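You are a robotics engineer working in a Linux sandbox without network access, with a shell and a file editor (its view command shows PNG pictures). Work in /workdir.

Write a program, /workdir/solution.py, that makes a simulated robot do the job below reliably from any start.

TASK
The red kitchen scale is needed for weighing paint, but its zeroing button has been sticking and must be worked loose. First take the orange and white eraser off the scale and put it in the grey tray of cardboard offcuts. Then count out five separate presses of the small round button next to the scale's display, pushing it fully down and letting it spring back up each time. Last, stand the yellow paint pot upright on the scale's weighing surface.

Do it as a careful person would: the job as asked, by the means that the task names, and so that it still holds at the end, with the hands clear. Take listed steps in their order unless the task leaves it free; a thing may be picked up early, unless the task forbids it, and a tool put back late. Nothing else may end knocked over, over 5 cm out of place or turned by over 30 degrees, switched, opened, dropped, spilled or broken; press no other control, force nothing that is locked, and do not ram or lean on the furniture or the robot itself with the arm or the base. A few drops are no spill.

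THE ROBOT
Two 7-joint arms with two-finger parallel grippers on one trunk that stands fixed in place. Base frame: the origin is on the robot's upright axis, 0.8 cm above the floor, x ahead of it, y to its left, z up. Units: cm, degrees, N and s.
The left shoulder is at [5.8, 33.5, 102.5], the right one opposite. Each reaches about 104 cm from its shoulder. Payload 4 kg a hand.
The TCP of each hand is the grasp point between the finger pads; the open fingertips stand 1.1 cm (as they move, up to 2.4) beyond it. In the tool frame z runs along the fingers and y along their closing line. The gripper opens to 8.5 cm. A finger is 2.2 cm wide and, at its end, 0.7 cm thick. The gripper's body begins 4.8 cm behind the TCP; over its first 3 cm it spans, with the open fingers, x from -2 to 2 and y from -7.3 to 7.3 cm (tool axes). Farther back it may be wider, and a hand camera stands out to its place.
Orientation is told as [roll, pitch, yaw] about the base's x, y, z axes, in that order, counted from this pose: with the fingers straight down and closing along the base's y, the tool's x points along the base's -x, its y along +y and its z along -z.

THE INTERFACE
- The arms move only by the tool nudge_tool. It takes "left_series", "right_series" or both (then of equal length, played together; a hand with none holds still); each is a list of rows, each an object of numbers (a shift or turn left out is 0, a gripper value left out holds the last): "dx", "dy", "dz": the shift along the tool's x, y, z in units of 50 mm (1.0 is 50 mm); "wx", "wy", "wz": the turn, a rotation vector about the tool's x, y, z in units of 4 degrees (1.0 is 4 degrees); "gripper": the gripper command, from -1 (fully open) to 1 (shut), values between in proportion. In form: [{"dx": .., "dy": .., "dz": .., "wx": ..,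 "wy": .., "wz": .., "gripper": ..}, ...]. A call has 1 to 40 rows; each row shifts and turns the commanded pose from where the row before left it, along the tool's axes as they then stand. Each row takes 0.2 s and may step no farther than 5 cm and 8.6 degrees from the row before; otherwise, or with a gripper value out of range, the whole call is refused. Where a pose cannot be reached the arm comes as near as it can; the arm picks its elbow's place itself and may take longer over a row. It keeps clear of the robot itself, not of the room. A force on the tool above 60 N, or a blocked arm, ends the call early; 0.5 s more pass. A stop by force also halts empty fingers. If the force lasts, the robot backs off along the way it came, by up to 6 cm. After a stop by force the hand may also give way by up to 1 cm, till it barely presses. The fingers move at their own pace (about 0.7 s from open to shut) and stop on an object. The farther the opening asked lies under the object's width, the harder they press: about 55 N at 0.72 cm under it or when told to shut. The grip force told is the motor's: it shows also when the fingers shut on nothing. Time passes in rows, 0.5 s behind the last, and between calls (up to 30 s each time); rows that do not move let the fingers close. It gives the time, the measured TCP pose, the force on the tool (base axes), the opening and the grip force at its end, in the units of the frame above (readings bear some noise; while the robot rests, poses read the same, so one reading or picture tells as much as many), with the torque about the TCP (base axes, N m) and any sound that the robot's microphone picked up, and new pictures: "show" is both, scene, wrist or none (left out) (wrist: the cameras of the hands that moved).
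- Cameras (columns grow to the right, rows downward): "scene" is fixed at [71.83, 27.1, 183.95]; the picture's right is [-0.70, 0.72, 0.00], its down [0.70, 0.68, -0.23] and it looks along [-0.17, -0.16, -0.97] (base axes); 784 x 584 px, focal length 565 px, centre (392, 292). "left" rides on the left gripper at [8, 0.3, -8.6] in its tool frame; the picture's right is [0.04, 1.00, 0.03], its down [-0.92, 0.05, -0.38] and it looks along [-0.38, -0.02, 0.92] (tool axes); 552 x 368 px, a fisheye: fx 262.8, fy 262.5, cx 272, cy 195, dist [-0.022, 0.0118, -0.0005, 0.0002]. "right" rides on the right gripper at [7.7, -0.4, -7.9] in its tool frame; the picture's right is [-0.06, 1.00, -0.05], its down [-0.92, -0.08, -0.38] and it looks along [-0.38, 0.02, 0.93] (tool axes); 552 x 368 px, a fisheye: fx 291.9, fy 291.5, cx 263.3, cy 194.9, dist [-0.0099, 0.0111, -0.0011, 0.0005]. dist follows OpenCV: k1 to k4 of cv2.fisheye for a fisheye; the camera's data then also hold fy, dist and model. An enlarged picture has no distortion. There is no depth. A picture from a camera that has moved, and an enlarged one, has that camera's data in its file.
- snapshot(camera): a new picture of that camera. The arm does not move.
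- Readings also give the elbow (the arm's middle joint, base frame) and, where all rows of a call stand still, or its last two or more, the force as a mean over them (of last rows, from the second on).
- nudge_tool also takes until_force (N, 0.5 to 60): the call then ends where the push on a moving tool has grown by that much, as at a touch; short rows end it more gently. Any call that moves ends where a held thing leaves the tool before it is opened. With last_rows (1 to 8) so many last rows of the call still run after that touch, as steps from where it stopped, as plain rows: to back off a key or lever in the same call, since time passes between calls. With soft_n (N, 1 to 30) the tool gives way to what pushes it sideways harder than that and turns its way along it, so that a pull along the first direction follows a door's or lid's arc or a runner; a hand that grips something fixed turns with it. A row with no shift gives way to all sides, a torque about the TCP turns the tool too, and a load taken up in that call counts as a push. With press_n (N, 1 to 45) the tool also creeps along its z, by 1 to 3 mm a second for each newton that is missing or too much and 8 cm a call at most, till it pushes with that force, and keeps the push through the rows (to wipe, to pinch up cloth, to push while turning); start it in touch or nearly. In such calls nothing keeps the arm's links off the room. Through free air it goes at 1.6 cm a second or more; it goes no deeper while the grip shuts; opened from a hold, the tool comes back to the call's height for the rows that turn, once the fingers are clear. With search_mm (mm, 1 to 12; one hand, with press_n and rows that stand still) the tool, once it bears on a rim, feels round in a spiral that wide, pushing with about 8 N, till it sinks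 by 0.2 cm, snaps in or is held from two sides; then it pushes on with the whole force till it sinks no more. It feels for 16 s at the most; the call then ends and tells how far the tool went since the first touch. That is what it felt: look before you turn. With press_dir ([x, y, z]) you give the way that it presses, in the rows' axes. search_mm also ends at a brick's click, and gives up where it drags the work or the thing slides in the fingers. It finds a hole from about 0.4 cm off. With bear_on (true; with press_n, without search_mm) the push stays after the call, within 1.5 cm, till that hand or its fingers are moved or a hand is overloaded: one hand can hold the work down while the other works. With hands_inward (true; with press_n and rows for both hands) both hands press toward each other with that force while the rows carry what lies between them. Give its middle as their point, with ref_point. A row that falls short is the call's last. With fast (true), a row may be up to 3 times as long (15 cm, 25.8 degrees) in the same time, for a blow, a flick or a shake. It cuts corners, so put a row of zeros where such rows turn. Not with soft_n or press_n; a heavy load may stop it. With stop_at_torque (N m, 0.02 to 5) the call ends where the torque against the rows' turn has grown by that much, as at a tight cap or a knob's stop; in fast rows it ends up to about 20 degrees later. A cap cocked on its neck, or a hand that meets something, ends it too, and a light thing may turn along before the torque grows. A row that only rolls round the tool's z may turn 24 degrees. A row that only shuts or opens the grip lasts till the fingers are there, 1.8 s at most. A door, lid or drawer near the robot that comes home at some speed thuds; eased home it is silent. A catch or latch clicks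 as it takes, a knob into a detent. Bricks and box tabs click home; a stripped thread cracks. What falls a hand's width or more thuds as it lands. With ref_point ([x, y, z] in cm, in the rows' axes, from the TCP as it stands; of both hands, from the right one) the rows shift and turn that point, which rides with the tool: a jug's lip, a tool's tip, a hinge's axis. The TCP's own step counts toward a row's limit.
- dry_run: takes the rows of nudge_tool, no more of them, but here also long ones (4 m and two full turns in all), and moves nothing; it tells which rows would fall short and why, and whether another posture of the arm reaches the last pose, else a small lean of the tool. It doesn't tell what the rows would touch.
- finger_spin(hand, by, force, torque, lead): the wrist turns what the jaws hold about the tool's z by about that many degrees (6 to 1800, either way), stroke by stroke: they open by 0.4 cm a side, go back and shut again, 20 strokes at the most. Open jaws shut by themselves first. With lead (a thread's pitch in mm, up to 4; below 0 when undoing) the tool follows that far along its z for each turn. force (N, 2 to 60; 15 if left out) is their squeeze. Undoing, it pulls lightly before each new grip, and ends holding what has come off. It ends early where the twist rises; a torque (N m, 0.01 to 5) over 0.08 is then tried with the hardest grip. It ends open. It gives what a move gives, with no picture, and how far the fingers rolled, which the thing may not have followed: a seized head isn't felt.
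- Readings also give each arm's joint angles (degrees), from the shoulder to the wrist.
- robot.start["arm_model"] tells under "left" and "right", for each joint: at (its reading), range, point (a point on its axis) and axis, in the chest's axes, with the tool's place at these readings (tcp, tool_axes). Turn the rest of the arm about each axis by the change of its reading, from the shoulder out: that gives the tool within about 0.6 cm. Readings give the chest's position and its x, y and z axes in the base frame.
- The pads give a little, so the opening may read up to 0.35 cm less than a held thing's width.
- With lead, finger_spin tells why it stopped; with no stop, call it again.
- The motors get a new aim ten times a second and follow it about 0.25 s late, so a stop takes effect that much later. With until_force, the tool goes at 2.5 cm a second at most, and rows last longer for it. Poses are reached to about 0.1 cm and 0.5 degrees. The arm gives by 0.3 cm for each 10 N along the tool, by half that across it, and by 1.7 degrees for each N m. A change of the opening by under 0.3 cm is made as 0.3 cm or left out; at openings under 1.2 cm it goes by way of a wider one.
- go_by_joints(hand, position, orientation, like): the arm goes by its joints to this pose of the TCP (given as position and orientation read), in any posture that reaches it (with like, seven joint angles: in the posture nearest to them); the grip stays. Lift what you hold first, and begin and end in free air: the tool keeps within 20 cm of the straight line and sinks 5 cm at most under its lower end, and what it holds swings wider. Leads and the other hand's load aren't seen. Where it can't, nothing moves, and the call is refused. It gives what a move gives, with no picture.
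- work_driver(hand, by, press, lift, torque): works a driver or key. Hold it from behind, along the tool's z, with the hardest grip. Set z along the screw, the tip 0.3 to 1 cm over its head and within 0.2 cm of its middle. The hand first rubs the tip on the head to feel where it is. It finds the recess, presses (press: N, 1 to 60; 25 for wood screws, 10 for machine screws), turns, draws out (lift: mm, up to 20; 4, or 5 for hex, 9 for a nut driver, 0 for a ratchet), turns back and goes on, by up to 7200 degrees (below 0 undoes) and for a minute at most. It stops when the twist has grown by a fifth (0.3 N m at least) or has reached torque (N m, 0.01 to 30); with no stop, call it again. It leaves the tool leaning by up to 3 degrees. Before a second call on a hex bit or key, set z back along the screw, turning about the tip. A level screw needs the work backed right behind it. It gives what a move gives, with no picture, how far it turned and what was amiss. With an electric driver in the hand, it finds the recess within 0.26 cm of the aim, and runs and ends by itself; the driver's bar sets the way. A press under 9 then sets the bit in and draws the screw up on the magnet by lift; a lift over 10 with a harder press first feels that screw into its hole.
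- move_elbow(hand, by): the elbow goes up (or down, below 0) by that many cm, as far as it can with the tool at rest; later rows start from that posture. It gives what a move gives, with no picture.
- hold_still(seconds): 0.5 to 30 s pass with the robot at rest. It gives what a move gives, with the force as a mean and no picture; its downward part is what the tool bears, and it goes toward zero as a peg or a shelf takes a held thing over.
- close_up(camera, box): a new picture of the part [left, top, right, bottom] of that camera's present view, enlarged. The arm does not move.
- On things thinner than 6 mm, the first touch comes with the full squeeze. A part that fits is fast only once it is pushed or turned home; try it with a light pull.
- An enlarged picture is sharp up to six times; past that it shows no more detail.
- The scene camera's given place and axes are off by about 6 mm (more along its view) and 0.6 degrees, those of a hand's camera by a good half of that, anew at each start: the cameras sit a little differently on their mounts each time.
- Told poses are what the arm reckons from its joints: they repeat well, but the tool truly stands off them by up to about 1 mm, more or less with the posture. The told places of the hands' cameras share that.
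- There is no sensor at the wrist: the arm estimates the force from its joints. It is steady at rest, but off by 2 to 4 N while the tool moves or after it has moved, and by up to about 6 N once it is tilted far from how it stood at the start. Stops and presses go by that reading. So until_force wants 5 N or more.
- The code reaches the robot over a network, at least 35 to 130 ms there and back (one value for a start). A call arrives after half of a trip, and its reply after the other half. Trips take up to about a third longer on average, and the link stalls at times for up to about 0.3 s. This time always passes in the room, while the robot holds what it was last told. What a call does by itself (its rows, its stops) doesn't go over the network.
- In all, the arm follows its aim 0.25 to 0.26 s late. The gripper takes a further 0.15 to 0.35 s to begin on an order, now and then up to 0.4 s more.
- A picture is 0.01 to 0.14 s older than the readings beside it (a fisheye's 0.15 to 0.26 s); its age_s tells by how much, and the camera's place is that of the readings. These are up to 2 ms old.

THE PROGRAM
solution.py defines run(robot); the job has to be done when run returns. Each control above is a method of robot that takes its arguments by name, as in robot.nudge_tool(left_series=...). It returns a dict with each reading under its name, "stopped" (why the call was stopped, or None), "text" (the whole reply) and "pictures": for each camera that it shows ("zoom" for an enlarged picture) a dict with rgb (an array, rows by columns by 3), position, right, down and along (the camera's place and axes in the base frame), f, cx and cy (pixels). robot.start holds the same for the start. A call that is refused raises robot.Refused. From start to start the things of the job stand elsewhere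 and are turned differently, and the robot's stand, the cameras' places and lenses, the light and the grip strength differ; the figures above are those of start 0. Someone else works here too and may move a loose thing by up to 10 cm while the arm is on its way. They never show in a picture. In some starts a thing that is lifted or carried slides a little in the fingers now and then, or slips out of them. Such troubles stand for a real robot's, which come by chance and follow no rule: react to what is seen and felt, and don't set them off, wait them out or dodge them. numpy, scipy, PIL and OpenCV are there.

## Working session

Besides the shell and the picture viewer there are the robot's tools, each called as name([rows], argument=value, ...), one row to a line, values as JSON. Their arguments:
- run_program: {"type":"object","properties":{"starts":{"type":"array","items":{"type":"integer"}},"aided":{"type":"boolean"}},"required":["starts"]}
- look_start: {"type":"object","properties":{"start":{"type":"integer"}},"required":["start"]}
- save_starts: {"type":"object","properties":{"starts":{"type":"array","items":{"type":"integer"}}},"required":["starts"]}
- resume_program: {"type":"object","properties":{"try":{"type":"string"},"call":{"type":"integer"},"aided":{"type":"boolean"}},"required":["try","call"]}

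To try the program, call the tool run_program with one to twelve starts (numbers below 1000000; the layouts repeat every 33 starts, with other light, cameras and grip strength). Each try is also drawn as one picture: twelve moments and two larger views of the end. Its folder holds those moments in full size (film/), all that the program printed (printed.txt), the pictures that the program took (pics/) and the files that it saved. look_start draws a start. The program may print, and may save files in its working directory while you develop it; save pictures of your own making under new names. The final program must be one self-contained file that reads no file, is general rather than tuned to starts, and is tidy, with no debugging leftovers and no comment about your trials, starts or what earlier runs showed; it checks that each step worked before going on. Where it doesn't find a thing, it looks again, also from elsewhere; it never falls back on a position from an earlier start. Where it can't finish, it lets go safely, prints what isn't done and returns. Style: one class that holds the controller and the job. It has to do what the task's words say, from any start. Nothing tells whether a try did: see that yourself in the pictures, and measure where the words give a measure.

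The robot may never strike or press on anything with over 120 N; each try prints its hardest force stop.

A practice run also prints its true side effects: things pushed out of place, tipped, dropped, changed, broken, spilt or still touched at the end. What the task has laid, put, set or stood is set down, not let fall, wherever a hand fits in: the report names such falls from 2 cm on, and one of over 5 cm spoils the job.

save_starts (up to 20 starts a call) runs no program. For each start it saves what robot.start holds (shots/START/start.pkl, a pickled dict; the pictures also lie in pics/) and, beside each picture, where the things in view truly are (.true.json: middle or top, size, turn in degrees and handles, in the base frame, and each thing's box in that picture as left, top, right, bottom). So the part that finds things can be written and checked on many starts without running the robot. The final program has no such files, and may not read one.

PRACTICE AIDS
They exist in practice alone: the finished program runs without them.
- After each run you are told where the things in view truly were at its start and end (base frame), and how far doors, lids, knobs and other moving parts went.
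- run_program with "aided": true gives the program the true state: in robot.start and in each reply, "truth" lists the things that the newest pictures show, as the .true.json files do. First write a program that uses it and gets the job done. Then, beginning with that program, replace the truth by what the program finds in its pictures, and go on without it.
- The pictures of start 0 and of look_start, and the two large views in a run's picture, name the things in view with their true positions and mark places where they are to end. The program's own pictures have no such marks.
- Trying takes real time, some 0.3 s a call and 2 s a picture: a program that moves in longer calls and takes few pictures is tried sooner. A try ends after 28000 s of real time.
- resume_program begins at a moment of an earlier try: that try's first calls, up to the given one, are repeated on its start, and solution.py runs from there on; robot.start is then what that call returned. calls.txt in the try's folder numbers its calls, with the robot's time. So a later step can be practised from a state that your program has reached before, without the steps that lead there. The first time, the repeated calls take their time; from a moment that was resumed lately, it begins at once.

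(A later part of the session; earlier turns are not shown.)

```bash
cd /workdir; sed 's/, /,/g; s/stopped in row/STOP/; s/the force on the tool changed by as much as was asked.*/force/' runs/005_start0/log.txt | cut -c1-170; echo; sed 's/, /,/g' runs/005_start20/log.txt | grep -A24 -B3 -m1 click | cut -c1-100
```

```text
1 2.0 l 7 [50.07,21.15,104.5] [0,0,112] F [0.9,-0.2,0.7] o 8.51 0.1 j [82,-9,79,62] -0.0
2 4.6 l 10 [42.08,33.62,113.21] [0,35,155] F [1.3,-0.3,-2.0] o 8.51 0.1 j [113,-14,54,41] -0.0
3 6.8 r 7 [42.92,-16.23,113.2] [0,0,-112] F [-1.9,0.6,0.2] o 8.51 0.0 j [78,-10,92,55] -0.0
4 9.4 r 10 [42.16,-33.56,113.21] [0,34,-154] F [-0.5,-0.1,1.3] o 8.51 0.0 j [113,3,53,23] -0.0
5 snapshot {'camera': 'scene'}
6 snapshot {'camera': 'left'}
7 snapshot {'camera': 'right'}
   > see_scale {xy=[63.1,3.18] yaw=8.82 length=22.48 width=17.32 fill=0.97 score=0.83}
   > see_scale {xy=[62.22,3.69] yaw=8.13 length=21.88 width=17.01 fill=0.91 score=0.72}
   > see_scale {xy=[62.14,0.52] yaw=9.13 length=22.18 width=17.11 fill=0.83 score=0.74}
   > triangulate True 81.07 22.84 {xy=[63.11,2.26] yaw=8.82}
   > see_rim {xy=[69.42,45.46] yaw=-59 score=0.71}
   > see_pot {xy=[65.0,-21.6] yaw=0 score=0.85 foot=79.18}
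   > see_eraser {xy=[67.86,7.4] yaw=19.98 length=3.69 width=2.46 fill=0.88 score=0.41 foot=81.07}
   > choose_eraser_grip {hand=left turn=0 lean=5 width=2.28 cost=1.75}
8 11.9 l 2 [42.1,33.6,113.21] [0,35,155] F [1.1,-0.3,-1.6] o 4.74 0.0 j [113,-14,54,41] -0.0
9 15.0 l 13 [67.76,7.41,93.11] [0,5,-160] F [0.3,0.1,-0.1] o 4.74 0.0 j [44,-13,81,-37] -0.0
10 16.6 l 5 [67.84,7.3,88.68] [0,5,-160] F [0.8,0.6,-0.9] o 4.74 0.1 j [50,-14,73,-37] -0.0
11 snapshot {'camera': 'left'}
   > see_eraser {xy=[68.4,6.91] yaw=19.18 length=3.81 width=2.39 fill=0.92 score=0.42 foot=81.07}
12 17.6 l 2 [68.29,6.89,88.68] [0,5,-160] F [-0.6,1.0,-0.5] o 4.74 0.0 j [46,-13,76,-37] -0.0
13 snapshot {'camera': 'left'}
   > see_eraser {xy=[68.43,6.88] yaw=20.22 length=3.76 width=2.38 fill=0.92 score=0.41 foot=81.07}
14 18.6 l 2 [68.31,6.88,86.19] [0,5,-160] F [0.2,0.7,-0.8] o 4.74 0.1 j [49,-13,72,-37] -0.0
15 20.4 l 6 [68.34,6.91,84.53] [0,5,-160] F [0.2,0.5,-0.1] o 4.74 0.1 j [50,-14,69,-37] -0.0
16 24.1 l 21 [68.26,6.86,82.82] [0,5,-160] F [0.0,-0.3,0.6] o 4.74 0.1 j [52,-14,67,-37] -0.0 STOP 16 (left hand): force
   > lower_to_touch -0.47
17 25.1 l 2 [68.43,6.85,83.3] [0,5,-160] F [1.1,0.0,0.6] o 4.74 0.1 j [51,-14,68,-37] -0.0
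18 26.8 l 2 [68.32,6.9,83.26] [0,5,-160] F [0.3,-0.7,1.0] o 0.0 44.2 j [51,-14,68,-37] -0.0
19 28.6 l 6 [68.35,6.85,90.37] [0,5,-160] F [0.4,0.8,-0.9] o 0.0 44.4 j [45,-13,77,-38] -0.0
20 30.3 l 2 [68.31,6.82,90.28] [0,5,-160] F [0.3,0.8,-0.5] o 8.51 0.0 j [45,-13,77,-38] -0.0
21 32.7 l 9 [65.63,8.0,101.09] [0,12,157] F [2.2,-0.8,-1.2] o 8.51 0.1 j [57,-6,72,4] -0.0
22 snapshot {'camera': 'left'}
   > see_eraser {xy=[62.72,4.78] yaw=18.43 length=3.77 width=2.49 fill=0.90 score=0.40 foot=81.07}
   > choose_eraser_grip {hand=left turn=0 lean=0 width=2.28 cost=1.31}
23 34.5 l 2 [65.64,7.99,101.09] [0,12,157] F [2.2,-0.7,-0.9] o 4.74 0.0 j [57,-6,72,4] -0.0
24 36.6 l 8 [62.58,4.69,93.16] [0,0,-161] F [0.0,-0.3,-0.7] o 4.74 0.0 j [50,-13,81,-38] -0.0
25 38.2 l 5 [62.78,4.77,88.67] [0,0,-162] F [0.2,-0.3,0.9] o 4.74 0.1 j [55,-13,74,-38] -0.0
26 snapshot {'camera': 'left'}
   > see_eraser {xy=[62.69,4.97] yaw=19.29 length=3.81 width=2.35 fill=0.91 score=0.41 foot=81.07}
27 39.2 l 2 [62.77,5.02,86.1] [0,0,-161] F [1.0,0.1,-0.1] o 4.74 0.1 j [57,-14,71,-38] -0.0
28 41.0 l 6 [62.75,5.02,84.38] [0,0,-161] F [0.6,-0.2,0.8] o 4.74 0.0 j [58,-14,69,-37] -0.0
29 44.4 l 20 [62.73,5.02,82.73] [0,0,-161] F [-0.2,0.4,1.6] o 4.74 0.0 j [59,-15,67,-36] -0.0 STOP 14 (left hand): force
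   > lower_to_touch -0.47
30 45.3 l 2 [62.72,5.0,83.26] [0,0,-161] F [0.1,-0.4,0.4] o 4.74 0.0 j [59,-15,68,-36] -0.0
31 46.9 l 2 [62.71,5.01,83.23] [0,0,-161] F [0.1,-0.3,0.4] o 2.33 54.4 j [59,-15,68,-36] -0.0
32 48.6 l 6 [62.74,4.98,87.42] [0,0,-161] F [-0.2,-0.6,-1.1] o 2.29 54.5 j [56,-14,73,-37] -0.0
33 52.8 l 18 [69.29,45.52,87.24] [0,0,-151] F [-0.2,-0.2,0.3] o 2.29 54.8 j [52,-15,75,-10] -0.0
34 snapshot {'camera': 'left'}
   > see_rim {xy=[70.2,45.28] yaw=-59 score=0.63}
35 54.3 l 2 [70.2,45.26,87.41] [0,0,-152] F [-0.4,0.6,-1.1] o 2.29 54.8 j [48,-15,77,-10] -0.0
36 snapshot {'camera': 'left'}
   > see_rim {xy=[70.18,45.26] yaw=-59 score=0.57}
37 57.5 l 11 [70.22,45.27,83.28] [0,0,-152] F [0.2,-1.2,0.1] o 2.29 55.1 j [51,-17,72,-9] -0.0
38 60.5 l 20 [70.28,45.32,82.12] [0,0,-152] F [0.9,1.0,0.5] o 2.29 54.4 j [52,-17,71,-9] -0.0 STOP 12 (left hand): force
   > lower_to_touch 0.01
39 61.8 l 2 [70.21,45.25,82.12] [0,0,-152] F [0.3,1.5,0.0] o 3.29 0.1 j [52,-17,71,-9] -0.0
40 63.7 l 6 [70.23,45.28,89.11] [0,0,-152] F [0.2,0.5,-0.5] o 3.29 0.1 j [46,-16,80,-10] -0.0
41 65.5 l 2 [70.23,45.28,89.1] [0,0,-152] F [0.2,0.5,-0.3] o 8.51 0.1 j [46,-16,80,-10] -0.0
42 67.5 l 7 [67.34,44.71,101.11] [0,12,-170] F [-0.4,0.9,0.3] o 8.51 0.1 j [63,-11,69,7] -0.0
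43 snapshot {'camera': 'left'}
   > see_eraser {xy=[70.07,45.21] yaw=26.57 length=3.90 width=2.36 fill=0.91 score=0.37 foot=79.18}
44 70.3 l 11 [42.0,33.48,113.18] [0,35,155] F [1.5,0.3,-1.2] o 8.51 0.1 j [112,-25,57,53] -0.0
45 73.7 r 14 [60.71,0.63,101.0] [0,12,-148] F [0.0,0.5,0.6] o 8.51 0.0 j [59,-26,75,15] -0.0
46 snapshot {'camera': 'right'}
   > see_scale {xy=[63.33,2.37] yaw=8.97 length=23.13 width=17.82 fill=0.94 score=0.87}
47 75.5 r 2 [60.69,0.63,101.04] [0,12,-148] F [0.0,1.1,0.5] o 0.0 44.4 j [59,-26,75,15] -0.0
48 77.0 r 5 [55.3,-4.64,93.2] [0,0,-150] F [-0.5,0.3,-0.3] o 0.0 43.9 j [70,-25,75,18] -0.0
49 78.6 r 5 [55.44,-4.59,88.35] [0,0,-150] F [0.1,0.9,0.9] o 0.0 44.1 j [74,-27,68,20] -0.0
50 snapshot {'camera': 'right'}
51 79.6 r 2 [55.48,-4.71,88.32] [0,0,-150] F [-1.4,-0.3,0.8] o 0.0 44.7 j [74,-28,68,20] -0.0
52 snapshot {'camera': 'right'}
53 80.7 r 2 [55.52,-4.67,84.77] [0,0,-150] F [-0.9,-0.2,-0.4] o 0.0 43.8 j [76,-28,64,20] -0.0
54 82.0 r 4 [55.55,-4.67,84.33] [0,0,-150] F [-1.1,0.3,0.7] o 0.0 44.3 j [76,-28,64,20] -0.0
55 83.5 r 4 [55.54,-4.67,84.25] [0,0,-150] F [-1.1,0.0,0.9] o 0.0 44.2 j [76,-28,63,20] -0.0
56 84.9 r 4 [55.56,-4.66,84.04] [0,0,-150] F [-1.0,-0.1,0.8] o 0.0 44.4 j [76,-28,63,20] -0.0
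57 86.2 r 4 [55.54,-4.68,83.95] [0,0,-150] F [-0.6,0.0,0.9] o 0.0 44.3 j [76,-28,63,20] -0.0
58 87.6 r 4 [55.53,-4.66,83.77] [0,0,-150] F [-1.0,0.9,1.2] o 0.0 44.2 j [76,-28,63,20] -0.0
59 89.0 r 4 [55.49,-4.61,83.55] [0,0,-150] F [-0.5,0.8,1.3] o 0.0 44.3 j [76,-29,63,21] -0.0
60 90.3 r 4 [55.5,-4.6,83.44] [0,0,-150] F [-0.8,1.1,1.4] o 0.0 44.2 j [77,-30,63,21] -0.0
61 91.7 r 4 [55.5,-4.62,83.29] [0,0,-150] F [-0.4,0.8,1.3] o 0.0 44.4 j [77,-30,62,21] -0.0
62 93.0 r 4 [55.52,-4.61,83.24] [0,0,-150] F [0.4,1.2,2.2] o 0.0 45.0 j [77,-30,62,21] -0.0
63 94.4 r 4 [55.53,-4.59,83.21] [0,0,-150] F [-0.5,0.6,4.9] o 0.0 45.0 j [77,-30,62,21] 0.0
64 95.8 r 4 [55.53,-4.59,83.16] [0,0,-150] F [-1.1,0.3,6.3] o 0.0 44.5 j [77,-30,62,21] 0.05
65 97.1 r 4 [55.5,-4.59,83.11] [0,0,-150] F [-1.8,-0.3,8.1] o 0.0 44.4 j [77,-30,62,21] 0.09 heard: click
66 98.5 r 4 [55.5,-4.59,83.06] [0,0,-150] F [-2.4,-0.5,9.7] o 0.0 45.2 j [77,-30,62,21] 0.13
67 99.8 r 4 [55.52,-4.6,83.02] [0,0,-150] F [-2.7,-0.7,11.4] o 0.0 44.2 j [77,-30,62,21] 0.17
68 101.2 r 4 [55.52,-4.6,82.98] [0,0,-150] F [-3.1,-1.0,12.8] o 0.0 44.9 j [77,-30,62,21] 0.21
69 102.5 r 4 [55.52,-4.6,82.97] [0,0,-150] F [-4.2,-1.5,16.1] o 0.0 44.3 j [77,-30,62,21] 0.21
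70 103.9 r 4 [55.53,-4.6,82.97] [0,0,-150] F [-4.6,-1.8,17.9] o 0.0 44.6 j [77,-30,62,21] 0.21
71 105.3 r 4 [55.52,-4.6,82.97] [0,0,-150] F [-5.7,-2.3,21.0] o 0.0 44.5 j [77,-30,62,21] 0.21
72 106.6 r 4 [55.52,-4.6,82.97] [0,0,-150] F [-6.3,-2.7,22.6] o 0.0 45.2 j [77,-30,62,21] 0.21
73 108.0 r 4 [55.52,-4.6,82.97] [0,0,-150] F [-7.1,-3.2,26.1] o 0.0 45.0 j [77,-30,62,21] 0.21
74 109.3 r 4 [55.54,-4.59,82.97] [0,0,-150] F [-7.3,-3.6,27.5] o 0.0 45.3 j [77,-30,62,21] 0.21
75 110.7 r 4 [55.64,-4.52,82.96] [0,0,-150] F [-6.3,-1.7,28.7] o 0.0 44.9 j [77,-30,62,21] 0.21
76 112.0 r 4 [55.64,-4.52,82.96] [0,0,-150] F [-7.0,-1.7,31.0] o 0.0 45.0 j [77,-30,62,21] 0.21
77 114.6 r 10 [55.5,-4.62,84.34] [0,0,-150] F [-1.1,0.2,-0.2] o 0.0 44.4 j [76,-29,63,20] -0.0
78 117.6 r 12 [55.62,-4.57,82.97] [0,0,-150] F [-8.3,-4.9,31.3] o 0.0 44.5 j [77,-30,62,22] 0.21 heard: click
79 120.2 r 10 [55.5,-4.66,84.42] [0,0,-150] F [-1.1,-1.6,0.4] o 0.0 44.1 j [76,-29,64,21] -0.0
80 123.1 r 12 [55.63,-4.55,82.95] [0,0,-150] F [-6.8,-3.4,19.9] o 0.0 44.8 j [77,-29,62,21] 0.2 heard: click
81 125.7 r 10 [55.47,-4.65,84.45] [0,0,-150] F [-0.8,1.4,-1.3] o 0.0 43.9 j [76,-29,64,21] -0.0
82 128.6 r 12 [55.62,-4.55,82.98] [0,0,-150] F [-8.3,-4.3,27.0] o 0.0 44.2 j [77,-30,62,21] 0.21 heard: click
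83 131.2 r 10 [55.53,-4.61,84.46] [0,0,-150] F [-0.5,1.0,-0.9] o 0.0 43.8 j [76,-28,64,20] -0.0
84 134.1 r 12 [55.59,-4.62,82.97] [0,0,-150] F [-8.1,-1.9,30.9] o 0.0 44.8 j [77,-30,62,22] 0.21 heard: click
85 136.7 r 10 [55.53,-4.67,84.46] [0,0,-150] F [-1.2,0.9,-1.6] o 0.0 44.1 j [76,-29,64,21] -0.0
86 138.3 r 5 [55.52,-4.65,89.56] [0,0,-150] F [-0.7,0.3,-0.5] o 0.0 44.0 j [73,-27,70,19] -0.0
87 140.2 r 2 [55.53,-4.67,89.47] [0,0,-150] F [-1.0,0.3,-0.4] o 8.51 0.0 j [73,-27,70,19] -0.0
88 141.2 r 2 [55.53,-4.68,93.28] [0,0,-150] F [-0.7,-0.2,0.0] o 8.51 0.1 j [69,-26,75,18] -0.0
89 142.9 r 6 [60.86,0.78,101.02] [0,12,-148] F [-0.1,-0.4,0.0] o 8.51 0.1 j [58,-28,75,16] -0.0
90 snapshot {'camera': 'right'}
   > see_scale {xy=[63.47,2.4] yaw=8.88 length=23.15 width=17.84 fill=0.94 score=0.87}
   > choose_pot_grip {hand=right lean=10 width=6.06 cost=0.00}
91 145.6 r 9 [64.87,-21.63,93.18] [0,10,-168] F [0.0,0.0,0.7] o 8.51 0.0 j [76,-31,63,22] -0.0
92 146.5 r 2 [65.03,-21.6,90.77] [0,10,-169] F [-0.7,0.3,0.4] o 8.51 0.0 j [78,-33,60,23] -0.0
93 snapshot {'camera': 'right'}
   > see_pot {xy=[65.36,-22.28] yaw=0 score=0.86 foot=79.18}
94 147.6 r 2 [65.42,-22.27,90.65] [0,10,-169] F [-1.3,0.2,-0.3] o 8.51 0.1 j [78,-33,59,24] -0.0
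95 snapshot {'camera': 'right'}
   > see_pot {xy=[65.4,-22.32] yaw=0 score=0.87 foot=79.18}
96 148.6 r 2 [65.32,-22.31,88.71] [0,10,-169] F [-0.3,0.2,0.6] o 8.51 0.2 j [80,-34,57,25] -0.0
97 151.8 r 5 [65.43,-22.4,82.67] [0,10,-169] F [-1.0,0.6,0.5] o 8.51 0.1 j [83,-38,50,28] -0.0
98 153.9 r 2 [65.44,-22.39,82.68] [0,10,-169] F [-1.2,0.7,0.6] o 5.99 42.9 j [83,-38,50,28] -0.0
99 155.6 r 6 [65.4,-22.3,86.59] [0,10,-169] F [-0.2,-0.3,-1.2] o 5.99 43.2 j [81,-35,54,26] -0.0
100 158.6 r 12 [65.04,2.6,86.47] [0,10,-149] F [-1.8,-0.6,-1.2] o 5.99 43.2 j [57,-33,65,17] -0.0
101 159.9 r 4 [65.06,2.58,85.82] [0,10,-149] F [-1.0,-0.2,-1.4] o 5.99 43.1 j [57,-33,64,17] -0.0
102 163.0 r 21 [65.05,2.59,84.6] [0,10,-149] F [-1.2,0.4,1.6] o 5.99 43.5 j [58,-33,62,18] -0.0 STOP 12 (right hand): force
   > lower_to_touch 0.03
103 164.5 r 2 [65.05,2.59,84.61] [0,10,-148] F [-1.7,0.5,0.8] o 8.51 0.0 j [58,-33,62,18] -0.0
104 166.3 r 6 [65.02,2.53,91.65] [0,10,-148] F [-0.2,0.0,-0.2] o 8.51 0.0 j [52,-30,71,15] -0.0
105 168.0 r 6 [62.55,1.02,101.04] [0,12,-149] F [-0.9,0.1,1.4] o 8.51 0.2 j [53,-28,78,15] -0.0
106 snapshot {'camera': 'right'}
   > see_pot {xy=[65.0,2.8] yaw=0 score=0.90 foot=81.07}
107 171.5 r 14 [41.9,-33.44,113.07] [0,35,-155] F [-0.1,-0.2,-0.3] o 8.51 0.0 j [114,4,52,22] -0.0

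48 73.3 r 2 [52.66,-5.04,74.78] [0,0,-149] F [-0.7,-0.4,-0.5] o 0.0 43.6 j [86,-28,47,22] -0.0
49 74.7 r 4 [52.66,-5.02,74.43] [0,0,-149] F [-0.5,-1.2,-0.7] o 0.0 43.7 j [86,-29,47,22] -0.0
50 76.1 r 4 [52.66,-5.03,74.31] [0,0,-149] F [-0.5,-1.1,-0.3] o 0.0 44.2 j [86,-29,46,22] -0.0
51 77.4 r 4 [52.68,-5.02,74.17] [0,0,-149] F [-0.2,-1.7,0.6] o 0.0 71.1 j [86,-29,46,22] 0.06 heard:
52 78.8 r 4 [52.66,-5.02,74.03] [0,0,-149] F [-0.2,-1.6,1.4] o 0.0 71.2 j [86,-29,46,22] 0.19
53 80.2 r 4 [52.66,-5.02,74.03] [0,0,-149] F [-0.8,-1.8,3.7] o 0.0 70.7 j [86,-29,46,22] 0.19
54 81.5 r 4 [52.66,-5.02,74.02] [0,0,-149] F [-2.2,-2.2,7.1] o 0.0 70.7 j [86,-30,46,23] 0.19
55 82.9 r 4 [52.66,-5.02,74.01] [0,0,-149] F [-2.8,-2.7,9.1] o 0.0 70.6 j [86,-30,46,23] 0.19
56 84.3 r 4 [52.66,-5.02,74.01] [0,0,-149] F [-4.1,-3.4,12.8] o 0.0 70.4 j [86,-30,46,23] 0.19
57 85.7 r 4 [52.66,-5.02,74.0] [0,0,-149] F [-4.6,-3.7,14.4] o 0.0 70.9 j [86,-30,46,23] 0.19
58 87.0 r 4 [52.66,-5.02,74.0] [0,0,-149] F [-5.2,-4.1,16.4] o 0.0 70.6 j [86,-30,46,23] 0.19
59 88.4 r 4 [52.74,-4.99,74.03] [0,0,-149] F [-4.8,-3.7,16.6] o 0.0 71.0 j [86,-30,46,23] 0.19
60 89.8 r 4 [52.85,-4.95,74.02] [0,0,-149] F [-4.4,-2.6,18.1] o 0.0 70.4 j [86,-30,46,23] 0.19
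61 91.1 r 4 [52.9,-4.92,74.0] [0,0,-149] F [-4.9,-3.4,23.3] o 0.0 70.3 j [86,-30,46,22] 0.19
62 92.5 r 4 [52.9,-4.92,74.0] [0,0,-149] F [-6.0,-4.3,25.4] o 0.0 70.8 j [86,-30,46,22] 0.19
63 93.9 r 4 [52.91,-4.92,73.99] [0,0,-149] F [-7.0,-5.0,29.1] o 0.0 70.2 j [86,-30,46,22] 0.19
64 95.2 r 4 [52.91,-4.92,73.99] [0,0,-149] F [-7.8,-5.3,30.9] o 0.0 70.2 j [86,-30,46,22] 0.19
65 97.4 r 8 [52.66,-5.05,74.4] [0,0,-149] F [0.3,-0.6,-0.9] o 0.0 43.9 j [86,-29,47,22] -0.0
66 100.0 r 10 [52.76,-5.01,73.99] [0,0,-149] F [-9.2,-6.0,32.3] o 0.0 70.9 j [86,-29,46,22] 0.19 hea
67 102.1 r 8 [52.64,-5.02,74.41] [0,0,-149] F [0.3,0.0,-1.1] o 0.0 44.0 j [86,-29,47,22] -0.0
68 104.7 r 10 [52.73,-4.98,73.99] [0,0,-149] F [-8.4,-5.3,32.5] o 0.0 70.9 j [86,-30,46,23] 0.19 hea
69 106.9 r 8 [52.66,-5.03,74.41] [0,0,-149] F [0.4,-0.1,-0.2] o 0.0 43.3 j [86,-29,47,22] -0.0
70 109.5 r 10 [52.78,-4.94,73.99] [0,0,-149] F [-7.2,-4.4,32.7] o 0.0 70.7 j [86,-29,46,22] 0.19 hea
71 111.6 r 8 [52.67,-5.0,74.51] [0,0,-149] F [0.0,0.4,0.6] o 0.0 43.9 j [86,-29,47,22] -0.0
72 114.2 r 10 [52.74,-4.95,74.0] [0,0,-149] F [-8.4,-4.7,32.8] o 0.0 70.8 j [86,-29,46,22] 0.19 hear
73 116.4 r 8 [52.64,-5.03,74.43] [0,0,-149] F [0.7,0.4,-0.7] o 0.0 43.4 j [86,-29,47,22] -0.0
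74 117.9 r 5 [52.71,-5.01,79.54] [0,0,-149] F [0.6,-0.5,-0.9] o 0.0 43.7 j [85,-27,53,21] -0.0
75 119.7 r 2 [52.66,-5.06,79.47] [0,0,-149] F [0.7,-0.5,0.2] o 8.48 0.1 j [85,-27,52,21] -0.0
```

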